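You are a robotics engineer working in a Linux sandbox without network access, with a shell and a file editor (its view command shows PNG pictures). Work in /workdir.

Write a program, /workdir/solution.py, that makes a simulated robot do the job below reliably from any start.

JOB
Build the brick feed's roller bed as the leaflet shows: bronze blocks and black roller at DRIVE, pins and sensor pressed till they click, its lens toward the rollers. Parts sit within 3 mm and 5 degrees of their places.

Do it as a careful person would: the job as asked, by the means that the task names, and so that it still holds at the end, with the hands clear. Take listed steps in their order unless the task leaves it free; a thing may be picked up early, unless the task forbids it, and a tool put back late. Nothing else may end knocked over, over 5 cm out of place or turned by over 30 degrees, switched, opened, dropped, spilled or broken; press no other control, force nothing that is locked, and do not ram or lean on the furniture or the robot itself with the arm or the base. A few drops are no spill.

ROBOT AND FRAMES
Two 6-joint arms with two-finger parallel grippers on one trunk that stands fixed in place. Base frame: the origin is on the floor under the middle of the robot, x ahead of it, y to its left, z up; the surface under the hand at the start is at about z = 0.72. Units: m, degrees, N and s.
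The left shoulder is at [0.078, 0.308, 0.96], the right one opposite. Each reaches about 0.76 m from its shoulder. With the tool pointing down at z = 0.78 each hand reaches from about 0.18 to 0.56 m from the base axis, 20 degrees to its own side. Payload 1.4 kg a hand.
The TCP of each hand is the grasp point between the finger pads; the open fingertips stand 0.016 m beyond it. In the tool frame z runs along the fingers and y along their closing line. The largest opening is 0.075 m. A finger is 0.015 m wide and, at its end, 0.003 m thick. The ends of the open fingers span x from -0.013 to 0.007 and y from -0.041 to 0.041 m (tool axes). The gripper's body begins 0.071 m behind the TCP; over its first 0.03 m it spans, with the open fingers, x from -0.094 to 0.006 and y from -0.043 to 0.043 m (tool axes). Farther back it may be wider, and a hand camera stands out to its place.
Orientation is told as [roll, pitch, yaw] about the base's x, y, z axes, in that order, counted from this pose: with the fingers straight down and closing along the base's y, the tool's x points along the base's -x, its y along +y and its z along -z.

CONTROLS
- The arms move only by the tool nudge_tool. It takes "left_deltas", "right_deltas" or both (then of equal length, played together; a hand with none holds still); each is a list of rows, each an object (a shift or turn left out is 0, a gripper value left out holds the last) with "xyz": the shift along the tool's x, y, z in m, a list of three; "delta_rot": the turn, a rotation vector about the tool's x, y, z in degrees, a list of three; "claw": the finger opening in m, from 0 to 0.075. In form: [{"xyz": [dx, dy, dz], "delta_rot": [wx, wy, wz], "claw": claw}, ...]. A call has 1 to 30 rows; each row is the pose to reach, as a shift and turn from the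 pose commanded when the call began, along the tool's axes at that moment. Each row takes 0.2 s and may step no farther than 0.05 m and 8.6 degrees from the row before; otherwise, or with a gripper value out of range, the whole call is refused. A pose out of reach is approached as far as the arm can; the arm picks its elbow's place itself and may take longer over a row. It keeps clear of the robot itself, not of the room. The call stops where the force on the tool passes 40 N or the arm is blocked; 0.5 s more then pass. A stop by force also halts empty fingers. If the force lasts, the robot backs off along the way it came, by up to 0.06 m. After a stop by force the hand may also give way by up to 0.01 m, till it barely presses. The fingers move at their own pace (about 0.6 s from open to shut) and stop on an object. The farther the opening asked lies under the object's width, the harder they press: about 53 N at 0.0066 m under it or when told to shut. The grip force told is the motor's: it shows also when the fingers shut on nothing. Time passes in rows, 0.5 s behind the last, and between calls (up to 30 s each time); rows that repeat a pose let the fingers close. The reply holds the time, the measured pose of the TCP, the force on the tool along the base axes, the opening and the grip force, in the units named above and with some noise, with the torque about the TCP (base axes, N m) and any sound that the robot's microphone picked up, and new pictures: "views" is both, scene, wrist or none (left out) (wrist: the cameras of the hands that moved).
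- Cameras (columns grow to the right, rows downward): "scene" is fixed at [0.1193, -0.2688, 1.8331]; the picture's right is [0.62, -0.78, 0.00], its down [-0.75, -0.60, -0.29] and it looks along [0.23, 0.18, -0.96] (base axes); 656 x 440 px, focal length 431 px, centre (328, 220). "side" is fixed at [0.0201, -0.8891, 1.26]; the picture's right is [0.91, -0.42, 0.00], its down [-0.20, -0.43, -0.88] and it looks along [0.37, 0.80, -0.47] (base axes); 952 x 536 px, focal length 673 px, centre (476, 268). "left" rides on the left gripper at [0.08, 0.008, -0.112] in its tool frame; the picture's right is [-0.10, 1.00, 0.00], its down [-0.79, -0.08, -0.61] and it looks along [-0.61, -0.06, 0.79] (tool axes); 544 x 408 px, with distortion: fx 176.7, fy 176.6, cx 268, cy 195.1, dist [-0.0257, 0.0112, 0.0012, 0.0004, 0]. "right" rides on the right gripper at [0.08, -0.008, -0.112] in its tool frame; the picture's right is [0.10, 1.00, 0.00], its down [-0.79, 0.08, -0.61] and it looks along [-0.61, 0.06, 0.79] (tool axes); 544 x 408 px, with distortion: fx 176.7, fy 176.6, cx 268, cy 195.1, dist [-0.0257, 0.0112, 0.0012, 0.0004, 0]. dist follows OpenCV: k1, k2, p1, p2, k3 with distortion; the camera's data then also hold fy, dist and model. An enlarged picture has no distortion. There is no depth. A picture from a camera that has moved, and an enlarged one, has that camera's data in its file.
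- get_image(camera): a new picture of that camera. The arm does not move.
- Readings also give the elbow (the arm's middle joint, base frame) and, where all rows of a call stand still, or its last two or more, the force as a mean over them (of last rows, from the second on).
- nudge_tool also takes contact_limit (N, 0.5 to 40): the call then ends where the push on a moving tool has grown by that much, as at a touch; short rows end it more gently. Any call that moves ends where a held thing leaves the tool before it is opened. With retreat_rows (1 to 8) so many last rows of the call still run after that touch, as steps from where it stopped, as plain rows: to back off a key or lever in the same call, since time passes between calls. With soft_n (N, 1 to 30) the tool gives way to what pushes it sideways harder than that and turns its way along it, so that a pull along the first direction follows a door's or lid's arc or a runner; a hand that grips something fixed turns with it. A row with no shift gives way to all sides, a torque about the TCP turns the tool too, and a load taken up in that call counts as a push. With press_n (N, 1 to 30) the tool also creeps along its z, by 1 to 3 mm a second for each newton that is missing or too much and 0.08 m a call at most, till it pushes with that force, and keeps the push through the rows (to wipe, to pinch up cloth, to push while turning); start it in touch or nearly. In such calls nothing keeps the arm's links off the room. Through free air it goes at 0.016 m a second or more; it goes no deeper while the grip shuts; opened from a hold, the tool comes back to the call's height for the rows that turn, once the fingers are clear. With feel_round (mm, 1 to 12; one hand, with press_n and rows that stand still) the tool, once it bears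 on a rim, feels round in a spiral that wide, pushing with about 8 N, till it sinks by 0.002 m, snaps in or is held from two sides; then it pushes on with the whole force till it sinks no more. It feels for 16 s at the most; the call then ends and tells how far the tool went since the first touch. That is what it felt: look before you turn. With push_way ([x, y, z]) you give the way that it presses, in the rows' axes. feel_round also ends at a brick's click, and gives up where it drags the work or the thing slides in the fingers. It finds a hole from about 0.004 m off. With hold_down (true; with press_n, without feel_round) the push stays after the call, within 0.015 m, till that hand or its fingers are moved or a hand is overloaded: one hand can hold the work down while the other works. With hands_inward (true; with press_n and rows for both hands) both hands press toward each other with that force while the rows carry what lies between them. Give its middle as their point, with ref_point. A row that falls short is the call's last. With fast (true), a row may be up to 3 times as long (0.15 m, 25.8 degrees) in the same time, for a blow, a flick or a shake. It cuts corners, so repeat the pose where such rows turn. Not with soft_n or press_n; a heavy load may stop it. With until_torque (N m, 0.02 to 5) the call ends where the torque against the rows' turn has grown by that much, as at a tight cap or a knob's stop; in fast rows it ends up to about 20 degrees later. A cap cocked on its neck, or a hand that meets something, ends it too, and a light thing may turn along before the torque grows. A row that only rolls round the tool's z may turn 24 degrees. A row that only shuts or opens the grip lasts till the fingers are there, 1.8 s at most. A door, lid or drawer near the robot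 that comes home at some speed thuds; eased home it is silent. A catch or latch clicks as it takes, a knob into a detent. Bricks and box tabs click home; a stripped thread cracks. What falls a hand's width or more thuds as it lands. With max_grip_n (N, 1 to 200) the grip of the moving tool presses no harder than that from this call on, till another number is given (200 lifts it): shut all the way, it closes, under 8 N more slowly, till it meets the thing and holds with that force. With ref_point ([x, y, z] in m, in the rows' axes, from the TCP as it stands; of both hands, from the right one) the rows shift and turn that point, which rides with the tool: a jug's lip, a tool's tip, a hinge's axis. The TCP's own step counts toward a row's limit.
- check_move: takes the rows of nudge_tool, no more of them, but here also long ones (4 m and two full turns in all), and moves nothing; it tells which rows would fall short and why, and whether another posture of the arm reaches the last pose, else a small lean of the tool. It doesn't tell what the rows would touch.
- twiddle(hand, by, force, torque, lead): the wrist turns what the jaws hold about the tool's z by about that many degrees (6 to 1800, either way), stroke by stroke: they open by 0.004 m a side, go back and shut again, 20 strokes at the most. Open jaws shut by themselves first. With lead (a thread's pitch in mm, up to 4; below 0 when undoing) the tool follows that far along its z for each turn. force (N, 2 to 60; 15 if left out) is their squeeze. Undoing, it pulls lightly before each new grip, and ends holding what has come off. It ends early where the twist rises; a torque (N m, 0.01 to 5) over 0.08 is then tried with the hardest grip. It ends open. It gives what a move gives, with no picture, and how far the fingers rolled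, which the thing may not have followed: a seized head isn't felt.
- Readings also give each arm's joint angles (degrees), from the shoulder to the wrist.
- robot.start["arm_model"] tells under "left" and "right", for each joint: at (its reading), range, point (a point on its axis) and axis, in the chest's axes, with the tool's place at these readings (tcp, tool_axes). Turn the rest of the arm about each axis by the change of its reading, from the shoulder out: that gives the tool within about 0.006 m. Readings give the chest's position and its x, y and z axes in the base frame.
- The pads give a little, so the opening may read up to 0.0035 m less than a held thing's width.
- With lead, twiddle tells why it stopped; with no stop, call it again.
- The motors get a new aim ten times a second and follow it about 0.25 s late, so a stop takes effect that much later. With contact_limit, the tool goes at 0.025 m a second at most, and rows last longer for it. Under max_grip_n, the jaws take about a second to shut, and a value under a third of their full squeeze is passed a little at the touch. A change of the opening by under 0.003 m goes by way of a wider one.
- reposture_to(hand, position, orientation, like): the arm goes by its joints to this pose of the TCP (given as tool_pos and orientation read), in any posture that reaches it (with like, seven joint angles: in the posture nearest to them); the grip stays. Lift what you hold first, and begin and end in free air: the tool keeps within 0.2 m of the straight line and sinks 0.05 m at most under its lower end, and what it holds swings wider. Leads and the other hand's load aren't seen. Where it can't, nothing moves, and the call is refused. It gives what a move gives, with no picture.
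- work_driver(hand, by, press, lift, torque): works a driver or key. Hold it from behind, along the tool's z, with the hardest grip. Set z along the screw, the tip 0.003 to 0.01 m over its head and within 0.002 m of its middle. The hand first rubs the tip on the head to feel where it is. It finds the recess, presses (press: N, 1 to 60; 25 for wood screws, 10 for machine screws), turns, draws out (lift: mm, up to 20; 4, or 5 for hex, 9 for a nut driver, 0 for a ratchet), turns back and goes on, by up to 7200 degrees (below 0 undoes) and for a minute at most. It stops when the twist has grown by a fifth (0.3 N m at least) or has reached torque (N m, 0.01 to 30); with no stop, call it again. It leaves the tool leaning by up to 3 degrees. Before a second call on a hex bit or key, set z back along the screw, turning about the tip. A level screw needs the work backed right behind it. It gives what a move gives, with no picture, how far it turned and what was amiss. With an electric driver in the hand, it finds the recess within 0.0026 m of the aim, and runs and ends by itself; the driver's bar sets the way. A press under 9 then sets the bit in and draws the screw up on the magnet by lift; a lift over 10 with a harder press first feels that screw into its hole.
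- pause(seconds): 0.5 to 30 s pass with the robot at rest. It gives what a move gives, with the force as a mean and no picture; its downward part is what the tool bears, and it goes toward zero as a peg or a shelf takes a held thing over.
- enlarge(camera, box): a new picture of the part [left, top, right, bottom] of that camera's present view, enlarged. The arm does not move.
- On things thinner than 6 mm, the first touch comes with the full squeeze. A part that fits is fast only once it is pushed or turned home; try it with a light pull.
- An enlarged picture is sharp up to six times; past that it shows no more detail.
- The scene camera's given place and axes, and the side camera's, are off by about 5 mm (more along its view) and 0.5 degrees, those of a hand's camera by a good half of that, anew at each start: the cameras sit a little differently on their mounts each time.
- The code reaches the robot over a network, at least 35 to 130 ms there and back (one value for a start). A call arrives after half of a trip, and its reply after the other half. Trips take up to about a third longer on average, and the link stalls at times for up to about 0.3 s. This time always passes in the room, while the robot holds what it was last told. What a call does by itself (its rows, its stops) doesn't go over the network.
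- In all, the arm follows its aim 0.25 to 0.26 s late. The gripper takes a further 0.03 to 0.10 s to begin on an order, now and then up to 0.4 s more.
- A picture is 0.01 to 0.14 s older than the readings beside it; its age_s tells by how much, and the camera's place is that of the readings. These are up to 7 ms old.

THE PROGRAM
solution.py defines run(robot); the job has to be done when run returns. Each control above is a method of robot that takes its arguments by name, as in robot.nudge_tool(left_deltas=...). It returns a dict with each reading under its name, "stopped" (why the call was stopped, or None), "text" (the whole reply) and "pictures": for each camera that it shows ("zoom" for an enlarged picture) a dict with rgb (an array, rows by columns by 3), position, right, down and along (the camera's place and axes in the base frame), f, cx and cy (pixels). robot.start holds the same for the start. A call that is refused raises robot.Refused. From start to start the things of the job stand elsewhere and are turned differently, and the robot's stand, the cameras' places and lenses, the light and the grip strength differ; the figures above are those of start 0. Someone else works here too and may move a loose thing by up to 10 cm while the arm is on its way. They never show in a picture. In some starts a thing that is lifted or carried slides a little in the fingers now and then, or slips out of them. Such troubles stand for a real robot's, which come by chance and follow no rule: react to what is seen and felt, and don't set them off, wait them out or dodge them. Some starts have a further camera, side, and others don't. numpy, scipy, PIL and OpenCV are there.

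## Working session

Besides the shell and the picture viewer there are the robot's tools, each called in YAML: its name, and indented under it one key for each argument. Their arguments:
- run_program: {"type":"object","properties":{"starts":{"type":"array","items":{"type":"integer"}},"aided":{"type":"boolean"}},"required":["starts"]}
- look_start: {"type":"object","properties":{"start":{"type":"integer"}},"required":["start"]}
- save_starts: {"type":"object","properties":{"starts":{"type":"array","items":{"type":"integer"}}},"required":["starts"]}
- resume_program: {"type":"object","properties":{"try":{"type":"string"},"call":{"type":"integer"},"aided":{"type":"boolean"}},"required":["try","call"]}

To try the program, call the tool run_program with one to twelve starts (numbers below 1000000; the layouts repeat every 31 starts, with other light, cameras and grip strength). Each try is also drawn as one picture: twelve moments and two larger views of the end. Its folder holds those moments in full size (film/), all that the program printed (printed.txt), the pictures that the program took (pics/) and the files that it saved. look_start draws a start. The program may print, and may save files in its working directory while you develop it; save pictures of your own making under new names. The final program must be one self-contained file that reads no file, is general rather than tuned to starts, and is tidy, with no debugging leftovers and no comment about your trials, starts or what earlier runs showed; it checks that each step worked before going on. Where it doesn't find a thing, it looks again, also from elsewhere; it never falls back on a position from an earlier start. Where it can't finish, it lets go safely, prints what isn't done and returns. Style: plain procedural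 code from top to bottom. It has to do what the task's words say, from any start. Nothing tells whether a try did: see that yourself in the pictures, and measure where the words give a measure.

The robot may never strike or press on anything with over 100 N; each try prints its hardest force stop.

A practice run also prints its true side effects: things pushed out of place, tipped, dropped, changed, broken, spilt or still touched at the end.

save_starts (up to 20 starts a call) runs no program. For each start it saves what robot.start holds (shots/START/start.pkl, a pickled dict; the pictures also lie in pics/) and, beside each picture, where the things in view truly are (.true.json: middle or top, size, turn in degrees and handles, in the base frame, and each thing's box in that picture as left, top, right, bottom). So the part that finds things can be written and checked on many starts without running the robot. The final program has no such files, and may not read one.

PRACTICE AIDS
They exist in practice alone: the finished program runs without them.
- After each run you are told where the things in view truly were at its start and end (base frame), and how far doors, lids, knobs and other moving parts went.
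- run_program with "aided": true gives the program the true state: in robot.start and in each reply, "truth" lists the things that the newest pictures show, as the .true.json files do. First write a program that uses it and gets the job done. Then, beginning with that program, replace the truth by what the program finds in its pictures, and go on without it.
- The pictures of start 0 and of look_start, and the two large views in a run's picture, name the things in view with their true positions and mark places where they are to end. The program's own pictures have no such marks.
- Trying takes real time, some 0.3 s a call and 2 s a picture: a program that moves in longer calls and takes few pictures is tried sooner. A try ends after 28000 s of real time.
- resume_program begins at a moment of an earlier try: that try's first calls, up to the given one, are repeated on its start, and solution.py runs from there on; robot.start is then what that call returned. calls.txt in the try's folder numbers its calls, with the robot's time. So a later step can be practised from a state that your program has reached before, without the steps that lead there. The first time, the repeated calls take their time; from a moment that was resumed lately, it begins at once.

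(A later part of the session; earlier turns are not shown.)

```bash
cd /workdir && cat src/motion.py
```

```text
# ------------------------------------------------------------------ moving the arms

# Each arm has a model of where it truly is: six joint offsets, six more that hold only nearby, the sag of three
# joints under weight and the place of its foot. Every look at a known thing improves it.
ARMS = {}
MOST_DROOP = np.array([1.0, 3.0, 2.0, 4.5, 3.0, 1.5])
STIFFNESS = np.array([1.4, 1.4, 1.4, 0.175, 0.175, 0.175])
NEARBY = np.array([0.3, 0.15, 0.15, 0.15, 0.25, 0.25])
STRETCH = np.array([0, -0.49, 1, -0.51, 0, 0])
SAFE_RESERVE = 7
PARKED = np.array([-80.0, 4, 98, 78, 90, 0])


class Mishap(Exception):
    """A step did not go as planned."""


def joint_terms(weight):
    return np.hstack([np.eye(6), np.eye(6), np.diag(weight)[:, 1:4]])


def friction(hand, q):
    """How many degrees each joint trails its command. The shoulder's friction grows with its load."""
    return np.array([0.18, 0.25 + 0.058 * chain(hand, q)[2][1], 0.3, 0.23, 0.38, 0.27])


def true_pose(hand, q=None):
    arm = ARMS[hand]
    q = arm["q"] if q is None else q
    return pose(arm["model"][15:] * MM) @ chain(hand, q + joint_terms(chain(hand, q)[2]) @ arm["model"][:15])[0]


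def held_pose(hand):
    return true_pose(hand) @ ARMS[hand]["grip"]


def in_range(hand, q, reserve=0):
    """The nearest joint angles that keep off the stops, and so many millimetres (at least the arm's own reserve) short of full stretch."""
    elbow = 13.8 + 7.15 * np.sqrt(max(reserve, ARMS[hand]["reserve"]))
    return np.clip(q + STRETCH * max(0, elbow - q[2]), LOWEST + 1, HIGHEST - 1)


def joints_to(hand, T):
    """The joint readings at which the tool is truly at T, or as near as the joints go."""
    model = ARMS[hand]["model"]
    q = true = joints_for(hand, pose(-model[15:] * MM) @ T)[0]
    for _ in range(2):
        q = true - joint_terms(chain(hand, q)[2]) @ model[:15]
    return in_range(hand, q)


def take_reading(hand, reply):
    arm, q = ARMS[hand], read_joints(reply, hand)
    keep = np.exp(-np.abs(q - arm["q"]) / 20 - np.minimum(np.abs(q - arm["q"]), 0.5) * 0.4)
    fade = np.r_[np.ones(6), keep, np.ones(6)]
    arm["model"] *= fade
    arm["doubt"] = arm["doubt"] * np.outer(fade, fade) + np.diag(np.r_[np.zeros(6), NEARBY ** 2 * (1 - keep ** 2), np.zeros(6)])
    arm.update(q=q, read=read_pose(reply, hand), width=reply[hand + "_width"] / MM, force=np.array(reply[hand + "_force"]))
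    heard = str(reply.get("heard"))
    WORLD["snapped"] = (WORLD["snapped"] or "snap" in heard or "click" in heard) and "pop" not in heard


def command(robot, hand, q):
    """Sends an arm in free air to the joint angles q, which also settles what pose it is commanded to."""
    T = chain(hand, q)[0]
    angles = Rotation.from_matrix(T[:3, :3] @ DOWN).as_euler("xyz", degrees=True)
    with contextlib.suppress(robot.Refused):
        take_reading(hand, robot.reposture_to(hand=hand, position=T[:3, 3].tolist(), orientation=angles.tolist(), like=np.insert(q, 2, 0).tolist()))
        ARMS[hand]["aim"] = q


def drive(robot, hand, path, claw=None, **options):
    """Plays a path of commanded joint angles. A stop is a mishap unless the options ask for one.

    An arm that is stopped near full stretch may have met its elbow's dead point, and keeps farther from it afterwards."""
    arm = ARMS[hand]
    for first in range(0, len(path), 30):
        back, rows = inverse(chain(hand, arm["aim"])[0]), []
        for q in path[first:first + 30]:
            twist = pose_twist(back @ chain(hand, q)[0])
            rows.append({"xyz": twist[:3].tolist(), "delta_rot": (twist[3:] / DEG).tolist(), **({} if claw is None else {"claw": claw * MM})})
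        reply = robot.nudge_tool(**{hand + "_deltas": rows}, **options)
        take_reading(hand, reply)
        arm["aim"] = arm["q"] if reply["stopped"] else q
        if reply["stopped"] and "left the tool" not in reply["stopped"] and min(q[2] for q in path) < 30:
            arm["reserve"] = SAFE_RESERVE
        if reply["stopped"] and not options:
            raise Mishap(reply["stopped"])
    return reply


def between(hand, a, b, pace=1.0):
    """Rows from the joint angles a to b."""
    J = chain(hand, (a + b) / 2)[1]
    count = 1 + int(max(np.abs(J[:3] * (b - a)).sum(1).max() / 0.035, np.linalg.norm(J[3:] @ (b - a)) / DEG / 6, np.abs(b - a).max() / 5) / pace)
    return [a + (b - a) * (k + 1) / count for k in range(count)]


def straight(hand, a, b):
    """Joint angles along the straight way from the tool pose a to b."""
    twist = pose_twist(inverse(a) @ b)
    count = 1 + int(np.linalg.norm(twist[:3]) / 0.02)
    return [joints_to(hand, a @ twist_pose(twist * (k + 1) / count)) for k in range(count)]


def follow(robot, hand, stops, pace=1.0, claw=None, **options):
    """Moves through joint readings, with the commands running ahead by the droop and the friction."""
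    arm = ARMS[hand]
    path, before = [arm["aim"]], arm["q"]
    for q in stops:
        play = friction(hand, q)
        lead = play * np.clip((q - before) / 0.15, -1, 1)
        path += between(hand, path[-1], in_range(hand, q + arm["droop"] + lead), pace)
        before = q
    start = arm["q"]
    reply = drive(robot, hand, path[1:] + path[-1:], claw, **options)
    if not reply["stopped"]:
        lag = arm["aim"] - arm["q"]
        moved = (np.abs(arm["q"] - start) > 0.1) & (np.abs(lead) >= play)
        droop = np.where(moved, (arm["droop"] + lag - lead) / 2, np.clip(arm["droop"], lag - play, lag + play))
        arm["droop"] = np.clip(droop - STRETCH * (droop[2] - np.clip(droop[2], -2, 2)), -MOST_DROOP, MOST_DROOP)
    return reply


def glide(robot, hand, T, pace=0.5, claw=None, **options):
    return follow(robot, hand, straight(hand, true_pose(hand), T), pace, claw, **options)


def settle(robot, hand, T, within, tries=5):
    """Brings the tool to a pose close by, to within so many millimetres along the base's axes."""
    for _ in range(tries):
        miss = pose_twist(inverse(T) @ true_pose(hand))
        if np.all(np.abs(T[:3, :3] @ miss[:3]) < np.array(within) * MM) and np.linalg.norm(miss[3:]) < 0.8 * DEG:
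            return True
        glide(robot, hand, T)
    return False


def bear(robot, hand, T, force, point, rows=4):
    """Commands the tool beyond the pose T, so far that it pushes with a force at a point of the tool."""
    arm, q = ARMS[hand], joints_to(hand, T)
    torque = chain(hand, q)[1].T / DEG @ np.r_[force, np.cross(T[:3, :3] @ point, force)]
    give = torque / STIFFNESS
    lead = friction(hand, q) * np.clip((q + give - arm["q"]) / 0.3, -1, 1)
    aim = in_range(hand, q + arm["droop"] + give + lead)
    rows = max(rows, len(between(hand, arm["aim"], aim, 0.4)))
    return drive(robot, hand, list(np.linspace(arm["aim"], aim, rows + 1)[1:]) + [aim])


def ease(robot, hand):
    """Takes the push off a tool, so that it stays where it is."""
    arm = ARMS[hand]
    drive(robot, hand, between(hand, arm["aim"], arm["q"] + arm["droop"], 0.3))


def raised(T, millimetres):
    return pose(EZ * millimetres * MM) @ T


def travel(robot, hand, T, claw=None, needless=0):
    """Goes to a tool pose, as low as keeps the hand and its load well clear of everything. False if it is that near already (mm and degrees)."""
    arm, start = ARMS[hand], true_pose(hand)
    way = pose_twist(inverse(start) @ T)
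    if max(np.linalg.norm(way[:3]) / MM, np.linalg.norm(way[3:]) / DEG) < needless:
        return False
    points = hand_points(hand, max(arm["width"], claw or 0))
    if arm["held"]:
        points = np.vstack([points, carry(arm["grip"], arm["held"]["shape"]["points"][::7])])
    maps = obstacles()
    for level in range(40, 320, 20):
        a, b = (raised(end, max(0, level - (end[2, 3] - BENCH) / MM)) for end in (start, T))
        qa, qb = joints_to(hand, a), joints_to(hand, b)
        if headroom(maps, np.array([true_pose(hand, q) for q in [qa] + between(hand, qa, qb, 0.5)]), points)[:, -1].min() > 14:
            break
    up, down = straight(hand, start, a), straight(hand, b, T)
    follow(robot, hand, [in_range(hand, q, SAFE_RESERVE) for q in up + [qa, qb, qb] + down], claw=claw)
    return True


def squeeze(robot, hand, claw, **options):
    drive(robot, hand, [ARMS[hand]["aim"]] * 2, claw, **options)


def park(robot, hand):
    if np.abs(ARMS[hand]["q"] - PARKED).max() > 6:
        travel(robot, hand, true_pose(hand, PARKED))


# ------------------------------------------------------------------ looking with a hand's camera

TIPS = make_shape([box((-1, 1), (-1, 1), (-300, -299))], step=0.6, lines=[
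    np.array([(-32, 38, -20), (-5.9, 38, 16), (6.9, 38, 16), (6.9, 40.6, 16), (6.9, 45.5, -11.5), (6.9, 51.1, -25)]) * (1, side, 1) for side in (-1, 1)])


def close_view(robot, hand, point, size):
    """An enlarged view of a hand's camera, about size millimetres wide at a point."""
    arm = ARMS[hand]
    wide = dict(arm["lens"], T=true_pose(hand) @ arm["mount"])
    full = np.array(wide["rgb"].shape[1::-1])
    half = full / 2 * np.clip(size * MM * wide["f"][0] / np.linalg.norm(point - wide["T"][:3, 3]) / full[0], 1 / 6, 0.6)
    middle = np.clip(project(wide, point), half, full - half)
    picture = robot.enlarge(camera=hand, box=[int(v) for v in (*(middle - half), *(middle + half))])["pictures"]["zoom"]
    return make_view(picture, wide["T"] @ inverse(arm["read"] @ arm["told mount"]) @ camera_pose(picture))


def sway(hand, T):
    """How the terms of an arm's model move a thing that its camera sees at T."""
    arm = ARMS[hand]
    _, J, weight = chain(hand, arm["q"])
    J = np.hstack([J @ joint_terms(weight), np.eye(6, 3) * MM])
    lever = T[:3, 3] - true_pose(hand)[:3, 3]
    return np.vstack([T[:3, :3].T @ (J[:3] + np.cross(J[3:].T, lever).T), T[:3, :3].T @ J[3:]])


def in_the_way(hand, but):
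    """What may hide a thing from a hand's camera."""
    arm, tool = ARMS[hand], true_pose(hand)
    if arm["held"]:
        arm["held"]["T"] = tool @ arm["grip"]
    return solids(thing for thing in WORLD["things"] if thing is not but) + [(fingers_shape(arm["width"] - 1.5), tool)]


def sight(hand, view, thing, spread, least=0.6, rounds=2):
    """Finds a thing in a view of a hand's camera and corrects both its pose and the arm's model. False if it isn't there."""
    arm, T = ARMS[hand], thing["T"]
    H = sway(hand, T)
    whole = H @ arm["doubt"] @ H.T + spread
    seen, cover, share = locate(view, thing["shape"], T, whole, in_the_way(hand, thing), rounds)
    if share < least:
        return False
    gain, before = arm["doubt"] @ H.T @ np.linalg.inv(whole), true_pose(hand)
    arm["model"] -= gain @ pose_twist(inverse(T) @ seen)
    arm["doubt"] -= gain @ (whole - cover) @ gain.T
    moved = true_pose(hand) @ inverse(before)
    view["T"] = moved @ view["T"]
    if thing["kind"] != "frame":
        thing["T"] = moved @ seen
    return True


def wake(robot, hand):
    """Parks an arm and finds how its camera sits, by the open fingertips in its view."""
    q = read_joints(robot.start, hand)
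    doubt = np.diag(np.r_[np.full(6, 2.0), NEARBY, np.full(3, 0.08), np.full(3, 10.0)] ** 2)
    arm = ARMS[hand] = {"q": q, "aim": q, "droop": np.zeros(6), "model": np.zeros(18), "doubt": doubt, "reserve": 1, "held": None}
    command(robot, hand, np.r_[-10, PARKED[1:]])
    picture = drive(robot, hand, [arm["aim"]] * 4, 75, views="wrist")["pictures"][hand]
    arm["lens"] = make_view(picture)
    colour_masks(arm["lens"], hand)
    arm["mount"] = arm["told mount"] = inverse(arm["read"]) @ camera_pose(picture)
    tool = true_pose(hand)
    seen, _, share = locate(close_view(robot, hand, tool[:3, 3], 125), TIPS, tool, spread_of(3, 0.25), rounds=4)
    if share > 0.5:
        arm["mount"] = inverse(seen) @ tool @ arm["mount"]
    drive(robot, hand, between(hand, arm["aim"], PARKED))
```

```bash
cd /workdir && cat src/job.py
```

```text
# ------------------------------------------------------------------ taking a part

# For each family: how wide a close view of it is (mm), how much of its outline must show in one, and how hard it is gripped (N).
VIEW_SIZE = {"block": 70, "pin": 75, "sensor": 85, "roller": 230, "bar": 230}
LEAST_SHARE = {"block": 0.62, "pin": 0.58, "sensor": 0.5, "roller": 0.52, "bar": 0.6}
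GRIP = {"block": 40, "pin": 40, "sensor": 40, "roller": 50, "bar": 50}


def backed_off(tool, millimetres):
    """The tool pose drawn back upward, between the planes of its fingers."""
    return pose(unit(EZ - tool[2, 1] * tool[:3, 1]) * millimetres * MM) @ tool


def lens_faced(view, hand, T):
    """The sensor's pose T, or the one like it that has the lens where the view shows red."""
    per_mm = pixels_per_mm(view, T[:3, 3])
    red = grown(colour_masks(view, hand)["red"], 1.2 * per_mm)
    worth = np.where(red, 1.0, -1.0 * ~silhouette(view, [(fingers_shape(ARMS[hand]["width"] - 1.5), true_pose(hand))], per_mm))
    poses = [T @ turn(EZ, a) @ flip for flip in (UPRIGHT, OVER) for a in (0, 90, 180, 270)]
    areas = [(stencil(view, KINDS["sensor"], P, (np.zeros(2), red.shape[::-1]), 1)["red"] * worth).sum() / per_mm ** 2 for P in poses]
    log("lens", np.array(areas))
    return poses[int(np.argmax(areas))] if max(areas) > areas[0] + 8 else T


def look_at(robot, hand, thing, mm, least):
    """Looks at a loose part that is known to about so many millimetres. False if it isn't there like that."""
    T, shape, kind = thing["T"], thing["shape"], family(thing["kind"])
    level = np.abs(T[2, :3]).max() > 0.995 or kind == "roller" and abs(T[2, 0]) < 0.05
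    doubt, above = thing.pop("doubt", 0), (corners_of(shape, T)[:, 2].min() - BENCH) / MM
    flat = level and not np.any(doubt) and above < max(9, 3 + 1.5 * KINDS[thing["kind"]].get("stand", 0))
    tilt, yaw = 1 if flat else 3 * mm, min(2.5 * mm, 60 * mm * MM / shape["radius"])
    view = close_view(robot, hand, carry(T, shape["middle"]), VIEW_SIZE[kind] + 15 * mm)
    spread = spread_in(spread_of((mm, mm, 0.7 if flat else mm), (tilt, tilt, yaw)), pose(T[:3, 3]), T)
    seen = sight(hand, view, thing, spread + doubt, LEAST_SHARE[kind] + least, 2 if flat else 5 + 5 * np.any(doubt))
    seen = seen and (sinking(shape, raised(thing["T"], 4), solids([WORLD["frame"]])) > 1.5).mean() < 0.15
    if seen and kind == "sensor":
        thing["T"] = lens_faced(view, hand, thing["T"])
    return seen


def squared(name, grip):
    """A part's pose in the fingers, turned and centred so that both pads lie flat on it."""
    middle, axes = KINDS[name]["shape"]["middle"], grip[:3, :3]
    axes = Rotation.align_vectors([EY], [axes @ closing_axis(name, grip)])[0].as_matrix() @ axes
    return pose(carry(grip, middle) * (1, 0, 1) - axes @ middle, axes)


def look_in_hand(robot, hand, *guesses):
    """Finds how the held part sits in the fingers. False if it can't be made out."""
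    arm, tool = ARMS[hand], true_pose(hand)
    thing, guesses, fits = arm["held"], [arm["grip"], *guesses], []
    view = close_view(robot, hand, carry(held_pose(hand), thing["shape"]["middle"]), VIEW_SIZE[family(thing["kind"])])
    swung = [shift(z=10) @ turn(EY, swing) @ shift(z=-10) @ arm["grip"] for swing in (20, -20, 45, -45)]
    least = LEAST_SHARE[family(thing["kind"])]
    flat = [(1, 0.35, squared(thing["kind"], arm["grip"]))] * int(thing["shape"]["radius"] < 0.05)
    for play, skew, grip in flat + [(1, 1.5, grip) for grip in guesses] + [(3, 4.5, grip) for grip in guesses + swung]:
        spread = spread_in(spread_of((1.5 * play, 0.6 * play, 1.5 * play), (skew, 3 * play, skew)), shift(z=10), grip)
        seen, _, share = locate(view, thing["shape"], tool @ grip, spread, in_the_way(hand, thing), 3 * play)
        fits.append((share + 0.04 * (skew < 1), seen))
        if share > least + (0.2 if skew < 1 else 0.11):
            break
    share, seen = max(fits, key=lambda fit: fit[0])
    if share > least:
        seen = lens_faced(view, hand, seen) if thing["kind"] == "sensor" else seen
        note("in hand", inverse(held_pose(hand)) @ seen, seen)
        arm["grip"], thing["T"] = inverse(tool) @ seen, seen
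    return share > least


def check_hold(robot, hand, *guesses):
    if not look_in_hand(robot, hand, *guesses):
        raise Mishap(f"a {ARMS[hand]['held']['kind']} is not in the fingers as it should be")


def look_again(robot, hand, thing):
    """Searches round a part that is not as it was believed to be."""
    WORLD["things"] = without(WORLD["things"], thing)
    if not search_near(robot, hand, thing["kind"], thing["T"][:3, 3], 150 + 1.5 * VIEW_SIZE[family(thing["kind"])]):
        WORLD["mirages"].append(thing)
        raise Mishap(f"a {thing['kind']} is not where it was")


def pick(robot, thing, to_go, rough):
    """Takes a part in the way that is cheapest to finish from. Gives the hand that holds it, or None if it needs a new plan."""
    name, (planned, hand, tool, width, opening) = thing["kind"], best_grasp(thing, to_go, rough)
    arm = ARMS[hand]
    bring_up(robot, hand)
    WORLD["trying"] = tool
    travel(robot, hand, backed_off(tool, 55), opening)
    if not look_at(robot, hand, thing, 2.5, 0.06):
        WORLD["shunned"].append(tool)
        return look_again(robot, hand, thing)
    cost, hand, tool, width, opening = best_grasp(thing, to_go, rough, [hand], tool)
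    log("TAKE", hand, cost, "lean", np.arccos(-tool[2, 2]) / DEG, "cant", np.arcsin(tool[2, 1]) / DEG, "open", opening, "q", joints_to(hand, tool))
    if cost > planned + 1.5 and (not np.isfinite(cost) or best_grasp(thing, to_go, rough)[0] < cost - 1):
        return None
    grasp = inverse(thing["T"]) @ tool
    travel(robot, hand, backed_off(tool, 55), opening, needless=15)
    glide(robot, hand, backed_off(tool, 28), claw=opening)
    look_at(robot, hand, thing, 1.5, 0)
    if np.linalg.norm(pose_twist(inverse(tool) @ thing["T"] @ grasp)[3:]) > 40 * DEG:
        return None
    tool = WORLD["trying"] = thing["T"] @ grasp
    settle(robot, hand, backed_off(tool, 22), (1.3, 1.3, 5))
    glide(robot, hand, backed_off(tool, 1), 0.2)
    settle(robot, hand, tool, (2, 2, 1.6), 3)
    note("grasp miss", inverse(tool) @ true_pose(hand), tool)
    squeeze(robot, hand, 0, max_grip_n=GRIP[family(name)])
    if not width - 4.5 < arm["width"] < opening - 3:
        raise Mishap(f"the fingers missed a {name}")
    as_it_lay = inverse(true_pose(hand)) @ thing["T"]
    arm.update(held=thing, grip=squared(name, as_it_lay), taken_at=true_pose(hand), taken_from=thing["T"])
    glide(robot, hand, raised(true_pose(hand), 35))
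    check_hold(robot, hand, as_it_lay)
    return hand


# ------------------------------------------------------------------ bringing a part within reach

def shove(robot, thing):
    """Slides a part toward open bench with the shut fingertips. False if there is no way to."""
    cost, hand, tool, tip, step, down = best_shove(thing)
    if not np.isfinite(cost):
        return False
    log("SHOVE", hand, cost, "lean", np.arccos(-tool[2, 2] * 0.9999) / DEG, "step", step / MM, "down", down, "q", joints_to(hand, tool))
    bring_up(robot, hand)
    WORLD["shunned"].append(tool)
    over = (top_of(thing)[2] - carry(tool, tip)[2]) / MM
    clear = max(over + 20, 12 - headroom(obstacles(), tool[None], hand_points(hand, 30))[0, -1])
    for move, height, mm in ((travel, 25, 2.5), (glide, 0, 1.5)):
        move(robot, hand, raised(tool, clear + height), claw=30)
        before = top_of(thing)
        if not look_at(robot, hand, thing, mm, 0):
            look_again(robot, hand, thing)
            return True
        tool = pose(top_of(thing) - before) @ tool
    squeeze(robot, hand, 0)
    settle(robot, hand, raised(tool, clear), (1.5, 1.5, 5), 3)
    settle(robot, hand, raised(tool, over + 6), (1.5, 1.5, 3), 3)
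    bear(robot, hand, raised(tool, -down), -down * EZ, tip, 6)
    if true_pose(hand)[2, 3] > tool[2, 3] + 9 * MM:
        raise Mishap(f"the fingertips do not get down to a {thing['kind']}")
    log("shove from", (true_pose(hand)[:3, 3] - tool[:3, 3]) / MM, ARMS[hand]["force"])
    bear(robot, hand, pose(step) @ raised(tool, -down), 0.7 * unit(step) - down * EZ, tip, 14)
    log("shove to", (true_pose(hand)[:3, 3] - tool[:3, 3]) / MM, ARMS[hand]["force"])
    glide(robot, hand, raised(pose(-0.15 * step) @ true_pose(hand), clear), 0.3)
    squeeze(robot, hand, 30)
    survey(robot)
    return True


def peek(robot, hand, thing, tool):
    """Looks past the bar in the hand at a part that may have slid, turned or tumbled. Gives it as it lies now."""
    travel(robot, hand, best_peek(hand, thing, tool))
    if look_at(robot, hand, thing, 4, 0.06):
        return thing
    look_again(robot, hand, thing)
    return WORLD["things"][-1]


def rake(robot, thing, to_go):
    """Draws a part that the hands can't reach toward open bench with the end of a loose bar. False if there is no way to."""
    bars = without(of_kind(WORLD["things"], "bar"), thing)
    strokes = rake_strokes(thing) if bars else []
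    if not strokes:
        return False
    grasps = grasps_of("bar")[0]
    costs = grasp_costs("bar", np.vstack([poses for _, poses in strokes]), obstacles(), (grasps[:, 0, 0] < -0.3) & (grasps[:, 0, 3] < 0.05))
    raking = np.min([cost + np.tensordot(STROKE_WEIGHTS, three, 1) for (cost, _), three in zip(strokes, np.split(costs, len(strokes)))], 0)
    cost, bar = min(((best_grasp(bar, raking, False)[0], bar) for bar in bars), key=lambda pair: pair[0])
    log("RAKE", cost)
    hand = pick(robot, bar, raking, False) if np.isfinite(cost) else None
    if hand is None:
        return np.isfinite(cost)
    arm = ARMS[hand]
    WORLD["things"].append(dict(bar, T=arm["taken_from"]))
    thing = peek(robot, hand, thing, best_stroke(hand, thing)[0] @ inverse(arm["grip"]))
    for _ in range(6):
        check_hold(robot, hand)
        short, on, end = best_stroke(hand, thing) @ inverse(arm["grip"])
        log("q", joints_to(hand, on))
        tip = carry(inverse(on), top_of(thing))
        travel(robot, hand, short)
        glide(robot, hand, raised(end, 22))
        glide(robot, hand, raised(on, 18), 0.3)
        settle(robot, hand, raised(on, 14), (2, 2, 3), 3)
        for tool, rows in ((on, 5), (end, 14)):
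            bear(robot, hand, raised(tool, -2), -(1 + 0.5 * (thing["kind"] == "bronze block")) * EZ, tip, rows)
            log("rake at", (carry(true_pose(hand), tip) - carry(tool, tip)) / MM, arm["force"])
        glide(robot, hand, raised(end, 26), 0.3)
        glide(robot, hand, short)
        thing["T"] = end @ inverse(on) @ thing["T"]
        thing = peek(robot, hand, thing, short)
        log("raked to", thing["T"])
        if best_grasp(thing, to_go, False)[0] < 3:
            break
    put_back(robot, hand)
    survey(robot)
    return True


# ------------------------------------------------------------------ putting a part down

def let_go(robot, hand):
    arm = ARMS[hand]
    ease(robot, hand)
    arm["held"]["T"], arm["held"] = held_pose(hand), None
    squeeze(robot, hand, min(arm["width"] + 9, 75), max_grip_n=200)
    glide(robot, hand, backed_off(true_pose(hand), 35), 0.3)


def put_down(robot, hand, T):
    """Sets the held part down at the pose T."""
    arm, thing = ARMS[hand], ARMS[hand]["held"]
    WORLD["trying"] = T @ inverse(arm["grip"])
    travel(robot, hand, backed_off(WORLD["trying"], 40))
    look_in_hand(robot, hand)
    if np.linalg.norm(pose_twist(inverse(T) @ WORLD["trying"] @ arm["grip"])[3:]) > 8 * DEG:
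        T = resting(thing["shape"], WORLD["trying"] @ arm["grip"], corners_of(thing["shape"], T)[:, 2].min())
    glide(robot, hand, backed_off(T @ inverse(arm["grip"]), 7), 0.3)
    bear(robot, hand, raised(T, -1) @ inverse(arm["grip"]), -EZ, arm["grip"][:3, 3])
    note("set down", inverse(T) @ held_pose(hand), T)
    let_go(robot, hand)
    thing["T"] = righted(thing, corners_of(thing["shape"], T)[:, 2].min())


def put_back(robot, hand):
    """Lays the held part down where it was taken: as it lay if the arm reaches that, else tilted as it now sits in the fingers."""
    arm, shape = ARMS[hand], ARMS[hand]["held"]["shape"]
    tool = arm["taken_from"] @ inverse(arm["grip"])
    within_reach = np.linalg.norm(true_pose(hand, joints_to(hand, tool))[:3, 3] - tool[:3, 3]) < 2 * MM
    tilted = resting(shape, arm["taken_at"] @ arm["grip"], corners_of(shape, arm["taken_from"])[:, 2].min())
    put_down(robot, hand, arm["taken_from"] if within_reach else tilted)


def righted(thing, level):
    """The resting pose that a part falls to on a level."""
    T, kind = thing["T"], family(thing["kind"])
    ups = [unit(T[2, :3] * ((1, 1, 0) if kind == "pin" else (0, 1, 1)))] if kind in ("pin", "roller") else [*np.eye(3), *-np.eye(3)]
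    up = max(ups, key=lambda u: u @ T[2, :3])
    return resting(thing["shape"], pose(T[:3, 3], Rotation.align_vectors([EZ], [T[:3, :3] @ up])[0].as_matrix() @ T[:3, :3]), level)


# ------------------------------------------------------------------ putting a part in

# For each family (mm): how far below its middle it goes in first and how far to each side, how high over its seat it is when it
# meets the frame, and under what height it has entered.
ENTRY = {"block": (12.75, 0, 25.7, 21.5), "roller": (0, 0, 26, 14.5), "bar": (4.8, 60, 7.5, 3.8), "pin": (28, 0, 19.5, 12), "sensor": (20.6, 0, 9.6, 5.5)}
CLICKING = ("pin", "sensor")


def look_at_frame(robot, hand, point):
    """Makes the arm's model right round a point of the frame."""
    return any(sight(hand, close_view(robot, hand, point, size), WORLD["frame"], spread_of(0.05, 0.02), 0.55) for size in (170, 330))


def press_down(robot, hand, tool, point, forces):
    """Presses harder and harder at a point of the tool, until something snaps home or the arm can do no more."""
    try:
        for force in forces:
            if not WORLD["snapped"]:
                bear(robot, hand, tool, -force * EZ, point)
                log("press", force, (true_pose(hand)[:3, 3] - tool[:3, 3]) / MM, "F", ARMS[hand]["force"])
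    except Mishap:
        command(robot, hand, ARMS[hand]["q"])
    bear(robot, hand, tool, -0.5 * EZ, point)


def entry_tool(hand, entry, height, aside, leaning=1.0):
    """The tool pose that holds the part's nose so many millimetres over and beside its seat."""
    axes = entry["upright"][:3, :3] @ Rotation.from_rotvec(entry["lean"] * leaning).as_matrix()
    return pose(entry["seat"] + (height * EZ + aside) * MM - axes @ entry["nose"], axes) @ inverse(ARMS[hand]["grip"])


def entry_miss(hand, entry):
    """How far the held part's nose is from its seat, counting the higher end of a long part (mm)."""
    T = held_pose(hand)
    return (carry(T, entry["nose"]) - entry["seat"]) / MM + entry["span"] * abs(T[2, 0]) * EZ


def push_in(robot, hand, entry, height, aside, force, leaning=1.0):
    """Pushes the held part toward a height over its seat. Gives the height that it gets to."""
    bear(robot, hand, entry_tool(hand, entry, height, aside, leaning), force, carry(ARMS[hand]["grip"], entry["nose"]), 6)
    log("push", height, np.array(force), "->", entry_miss(hand, entry), "F", ARMS[hand]["force"])
    return entry_miss(hand, entry)[2]


def peck(robot, hand, entry, aside):
    """Lowers the held part once. Blocks and rollers come down with their low end clear of the wall and slide up to it. True if it enters."""
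    top, deep, side = entry["top"], entry["deep"], entry["side"]
    settle(robot, hand, entry_tool(hand, entry, top + 5, aside + 3 * side), (1.2 if side.any() else 0.8, 0.8, 2.5))
    log("hover", aside, entry_miss(hand, entry), "F", ARMS[hand]["force"], "turn", pose_twist(true_pose(hand) @ inverse(entry_tool(hand, entry, top, aside)))[3:] / DEG)
    for weight in (0, 0.7, 1.4):
        height = push_in(robot, hand, entry, top - 3, aside + 3 * side, -weight * EZ)
        if height < top - 0.3:
            break
    for sideways, down in ((0.7, 1.0), (1.2, 2.0 if side.any() else 3.0)):
        off = (entry_miss(hand, entry) - aside) * (1, 1, 0)
        way = side if side.any() else unit(off) * (np.linalg.norm(off) > 1.2 and height > top - 4)
        if way.any() and height > deep:
            height = push_in(robot, hand, entry, top - 1.5 if height > top - 4 else height, aside, -sideways * way - (0.3 + weight) * EZ)
        if height > deep:
            height = push_in(robot, hand, entry, min(top - 6.3, deep + 1), aside, -0.4 * way - (down + weight / 2) * EZ)
    return height < deep


def try_in(robot, hand, place, release, attempt):
    """Pecks round the place with the held part, turned as in the pose release, and sinks it in. True if it is in."""
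    arm, name = ARMS[hand], ARMS[hand]["held"]["kind"]
    kind = family(name)
    if kind in ("block", "sensor"):
        place, release = (turned(T, EZ, (0, 2, -2)[attempt]) for T in (place, release))
    upright = nearest_alike(name, place, release)
    below, span, top, deep = ENTRY[kind]
    nose, lean = -below * MM * EZ * np.sign(upright[2, 2] + 1e-6), pose_twist(inverse(upright) @ release)[3:]
    side = unit(np.cross(upright[:3, :3] @ lean, EZ)) * {"block": 1, "roller": -1}.get(kind, 0)
    entry = dict(upright=upright, lean=lean, nose=nose, seat=carry(upright, nose), span=span, top=top, side=side,
                 deep=deep + (kind == "bar") * 3.5 * np.linalg.norm(lean))
    WORLD.update(trying=entry_tool(hand, entry, top, 0), snapped=False)
    if travel(robot, hand, entry_tool(hand, entry, top + 25, 0), needless=32):
        look_at_frame(robot, hand, entry["seat"])
    glide(robot, hand, entry_tool(hand, entry, top + 9, 3 * side))
    look_at_frame(robot, hand, entry["seat"])
    check_hold(robot, hand)
    if np.linalg.norm(pose_twist(inverse(true_pose(hand)) @ entry_tool(hand, entry, top, 0))[3:]) > 25 * DEG:
        return False
    glide(robot, hand, entry_tool(hand, entry, top + 6, 3 * side))
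    way = np.cross(side, EZ) if side.any() else unit((entry["seat"] - (true_pose(hand) @ arm["mount"])[:3, 3]) * (1, 1, 0))
    angles = (0, 180) if side.any() else np.array((180, 0, 90, 270)) + 45 * attempt
    if not any(peck(robot, hand, entry, aside) for aside in [0 * EZ] + [(2.3 + 0.8 * attempt) * carry(turn(EZ, a), way) for a in angles]):
        return False
    aside = entry_miss(hand, entry) * (1, 1, 0)
    if kind == "block":
        for leaning, sideways in ((0.3, 0), (-0.3, 0.5), (0.5, -0.5)):
            if push_in(robot, hand, entry, 13, aside, sideways * side - (1 + 2 * abs(sideways)) * EZ, leaning) < 17.5:
                break
    elif kind in CLICKING:
        if np.linalg.norm(aside) < 6:
            press_down(robot, hand, entry_tool(hand, entry, 1, aside, 0.3), carry(arm["grip"], nose), (3, 7, 11, 15))
        if WORLD["snapped"]:
            return True
        look_at_frame(robot, hand, entry["seat"])
    else:
        push_in(robot, hand, entry, 0, aside, -EZ, kind == "bar")
    if kind == "roller":
        entry.update(span=70, deep=8)
    look_in_hand(robot, hand)
    log("in at", entry_miss(hand, entry))
    miss = entry_miss(hand, entry)
    return miss[2] < entry["deep"] + (-1 if kind == "block" else 1) and np.linalg.norm(miss[:2]) < (3.5 if kind in CLICKING else 7)


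def work_in(robot, hand, place, maps):
    """Works the held part into its place, in a new way each time it sticks."""
    name = ARMS[hand]["held"]["kind"]
    goals = release_poses(name, place)
    for attempt in range(3):
        k, cost = best_release(hand, goals, maps)
        if not np.isfinite(cost):
            break
        release = goals[k][0]
        log("PUT", hand, cost, inverse(WORLD["frame"]["T"]) @ release, "q", joints_to(hand, release @ inverse(ARMS[hand]["grip"])))
        if try_in(robot, hand, place, release, attempt):
            return
        goals[k] = (release, goals[k][1] + 0.15)
    raise Mishap(f"a {name} does not go in")


def seat_gap(robot, hand, thing, place):
    """Looks at a part that was let into its place. Gives how far it is from sitting there (mm); depth counts less, as it shows less."""
    name, shape, kind = thing["kind"], thing["shape"], family(thing["kind"])
    place = nearest_alike(name, place, thing["T"])
    look_at_frame(robot, hand, place[:3, 3])
    view, fits = close_view(robot, hand, place[:3, 3] + 5 * MM * EZ, VIEW_SIZE[kind] + 25), []
    for T, mm, degrees in ((raised(place, 1), (0.7, 0.7, 4), 1.5), (thing["T"], (3, 3, 7), min(8, 0.25 / shape["radius"]))):
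        fits.append(locate(view, shape, T, spread_in(spread_of(mm, degrees), pose(T[:3, 3]), T), in_the_way(hand, thing), 4))
    thing["T"], _, share = fits[int(fits[1][2] > fits[0][2] + 0.05)]
    note("seat", inverse(place) @ thing["T"], place)
    if share < LEAST_SHARE[kind]:
        raise Mishap(f"a {name} is not in its place")
    arms = np.array([EX] if kind in ("bar", "roller") else [EZ / 2] if kind == "pin" else [EX / 2, EY / 2])
    ends = min(shape["radius"], 0.07) * np.vstack([arms, -arms])
    off, ray = (carry(thing["T"], ends) - carry(place, ends)) / MM, unit(place[:3, 3] - view["T"][:3, 3])
    return np.linalg.norm(off - 0.55 * np.outer(off @ ray, ray), axis=1).max()


def press_home(robot, hand, thing, place):
    """Presses a part into its seat with the fingertips."""
    kind, top = family(thing["kind"]), top_of(thing)
    opening = 14 * (kind == "block")
    axes, yaws = (place[:3, :3], (90, 270)) if kind == "block" else (np.eye(3), range(0, 360, 15))
    tools, tips = fingertip_poses(pose(top, axes), yaws, range(-20, 46, 5))
    costs = tool_costs(hand, raised(tools, 3), opening, obstacles(thing))[0] + np.abs(tools[:, 2, 0] + 0.17) / 2
    if np.isfinite(costs.min()):
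        tool, tip = tools[costs.argmin()], tips[costs.argmin()]
        log("HOME", hand, costs.min(), "q", joints_to(hand, tool))
        travel(robot, hand, raised(tool, 25), opening)
        look_at_frame(robot, hand, top)
        settle(robot, hand, raised(tool, 5), (0.8, 0.8, 2.5))
        press_down(robot, hand, raised(tool, -3), tip, (1.5, 6, 11, 16, 21) if kind in CLICKING else (1.5, 4))
        glide(robot, hand, raised(tool, 35), 0.3, claw=45)


def seat(robot, hand, thing, place):
    """Makes sure of a part that has entered its place. From then on it counts as a piece of the frame."""
    gap = seat_gap(robot, hand, thing, place)
    for _ in range(2):
        log("gap", gap, WORLD["snapped"])
        over_it = gap < 15 and np.linalg.norm(thing["T"][:2, 3] - place[:2, 3]) < 4.5 * MM
        if over_it and (not WORLD["snapped"] if family(thing["kind"]) in CLICKING else gap > 2.2):
            press_home(robot, hand, thing, place)
            gap = seat_gap(robot, hand, thing, place)
    if gap < 2.6 or gap < 4 and WORLD["snapped"] and family(thing["kind"]) in CLICKING:
        thing["T"], frame = place, WORLD["frame"]
        frame["shape"] = joined(solids([frame, thing]), frame["T"])
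        WORLD.update(things=without(WORLD["things"], thing), built=WORLD["built"] + [thing])
        log("BUILT", thing["kind"])


# ------------------------------------------------------------------ the job

STEPS = ["bronze block", "nylon block", "drive roller", "steel roller", "bar", "pin", "sensor"]


def move_one(robot, name):
    """Brings one part of a kind into its place, or a step nearer to it."""
    if not of_kind(WORLD["things"], name):
        search_bench(robot, name)
    thing, cost, to_go, rough, stops, onward = best_plan(name)
    place = next((place for place in open_places(name) if near_any(place, [thing], 8)), None)
    if place is not None and np.isfinite(cost) and not thing.get("rechecked"):
        _, hand, tool, _, opening = best_grasp(thing, to_go, rough)
        thing["rechecked"] = True
        bring_up(robot, hand)
        travel(robot, hand, backed_off(tool, 45), opening)
        return seat(robot, hand, thing, place)
    if cost > 9 and shove(robot, thing) or cost > 5.5 and not on_frame(thing) and rake(robot, thing, to_go):
        return
    if not np.isfinite(cost):
        WORLD["mirages"].append(thing)
        raise Mishap(f"a {name} can't be reached")
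    hand = pick(robot, thing, to_go, rough)
    if hand is None:
        return
    maps, places = obstacles(), open_places(name)
    direct, place = min(((best_release(hand, release_poses(name, place), maps)[1] + 0.3 * (place[0, 3] < WORLD["frame"]["T"][0, 3]), place)
                         for place in places), key=lambda pair: pair[0])
    if direct > 1.6:
        if not len(stops):
            _, stops, onward = ways_on(name, places, maps, 2)
        stop, roundabout = best_stopover(hand, stops, onward, maps)
        log("direct", direct, "roundabout", roundabout)
        if roundabout < direct:
            return put_down(robot, hand, stop)
    work_in(robot, hand, place, maps)
    let_go(robot, hand)
    seat(robot, hand, thing, place)


def free_hand(robot, hand):
    """Gets a hand empty and clear of everything after a mishap."""
    arm = ARMS[hand]
    command(robot, hand, in_range(hand, arm["q"] + arm["droop"]))
    if not arm["held"]:
        squeeze(robot, hand, min(arm["width"] + 6, 75), max_grip_n=200)
    glide(robot, hand, raised(true_pose(hand), 35), 0.3, contact_limit=30)
    command(robot, hand, in_range(hand, arm["q"] + arm["droop"]))
    if arm["width"] < 3:
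        arm["held"] = None
    if arm["held"]:
        look_in_hand(robot, hand)
        name, maps = arm["held"]["kind"], obstacles()
        stops = stopovers(name, maps, rests_of(name))
        stop, cost = best_stopover(hand, stops, [T[2, 2] < 0.9 for T in stops], maps)
        back = family(name) in ("roller", "bar") and arm["taken_at"][2, 3] < BENCH + 0.035 or not np.isfinite(cost)
        put_down(robot, hand, arm["taken_at"] @ arm["grip"] if back else stop)


def clear_hands(robot):
    for hand, arm in ARMS.items():
        if arm["held"] or np.abs(arm["q"] - PARKED).max() > 6:
            free_hand(robot, hand)
        park(robot, hand)


def build(robot):
    """Fits the parts in the leaflet's order. After a mishap, or a view that makes no sense, it frees the hands and surveys the bench anew."""
    fresh = bool(WORLD["things"])
    for name in dev_steps(STEPS):
        moves, mishaps = 0, 0
        while len(of_kind(WORLD["built"], name)) < KINDS[name]["count"]:
            moves += 1
            if moves > 16 + 6 * KINDS[name]["count"] or mishaps > 9 + KINDS[name]["count"]:
                return
            try:
                WORLD["trying"] = None
                if not fresh:
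                    if "ground" in WORLD:
                        clear_hands(robot)
                    survey(robot)
                    fresh = True
                move_one(robot, name)
                checkpoint()
            except (Mishap, robot.Refused, ValueError, cv2.error) as mishap:
                print("Trying again:", mishap)
                log("MISHAP", mishap, _tb.format_exc() * isinstance(mishap, (ValueError, cv2.error)))
                WORLD["shunned"] += [WORLD["trying"]] * (WORLD["trying"] is not None)
                fresh, mishaps = False, mishaps + 1


def run(robot):
    try:
        for hand in dev_hands(SIDE):
            wake(robot, hand)
    except (Mishap, robot.Refused) as mishap:
        print("Nothing is done, as an arm could not be parked:", mishap)
        return
    build(robot)
    for _ in range(3):
        try:
            clear_hands(robot)
            break
        except (Mishap, robot.Refused, ValueError, cv2.error) as mishap:
            print("Trying again:", mishap)
    left = {name: KINDS[name]["count"] - len(of_kind(WORLD["built"], name)) for name in STEPS}
    print("Not done: " + ", ".join(f"{count} x {name}" for name, count in left.items() if count) if any(left.values()) else "The roller bed is built.")
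```

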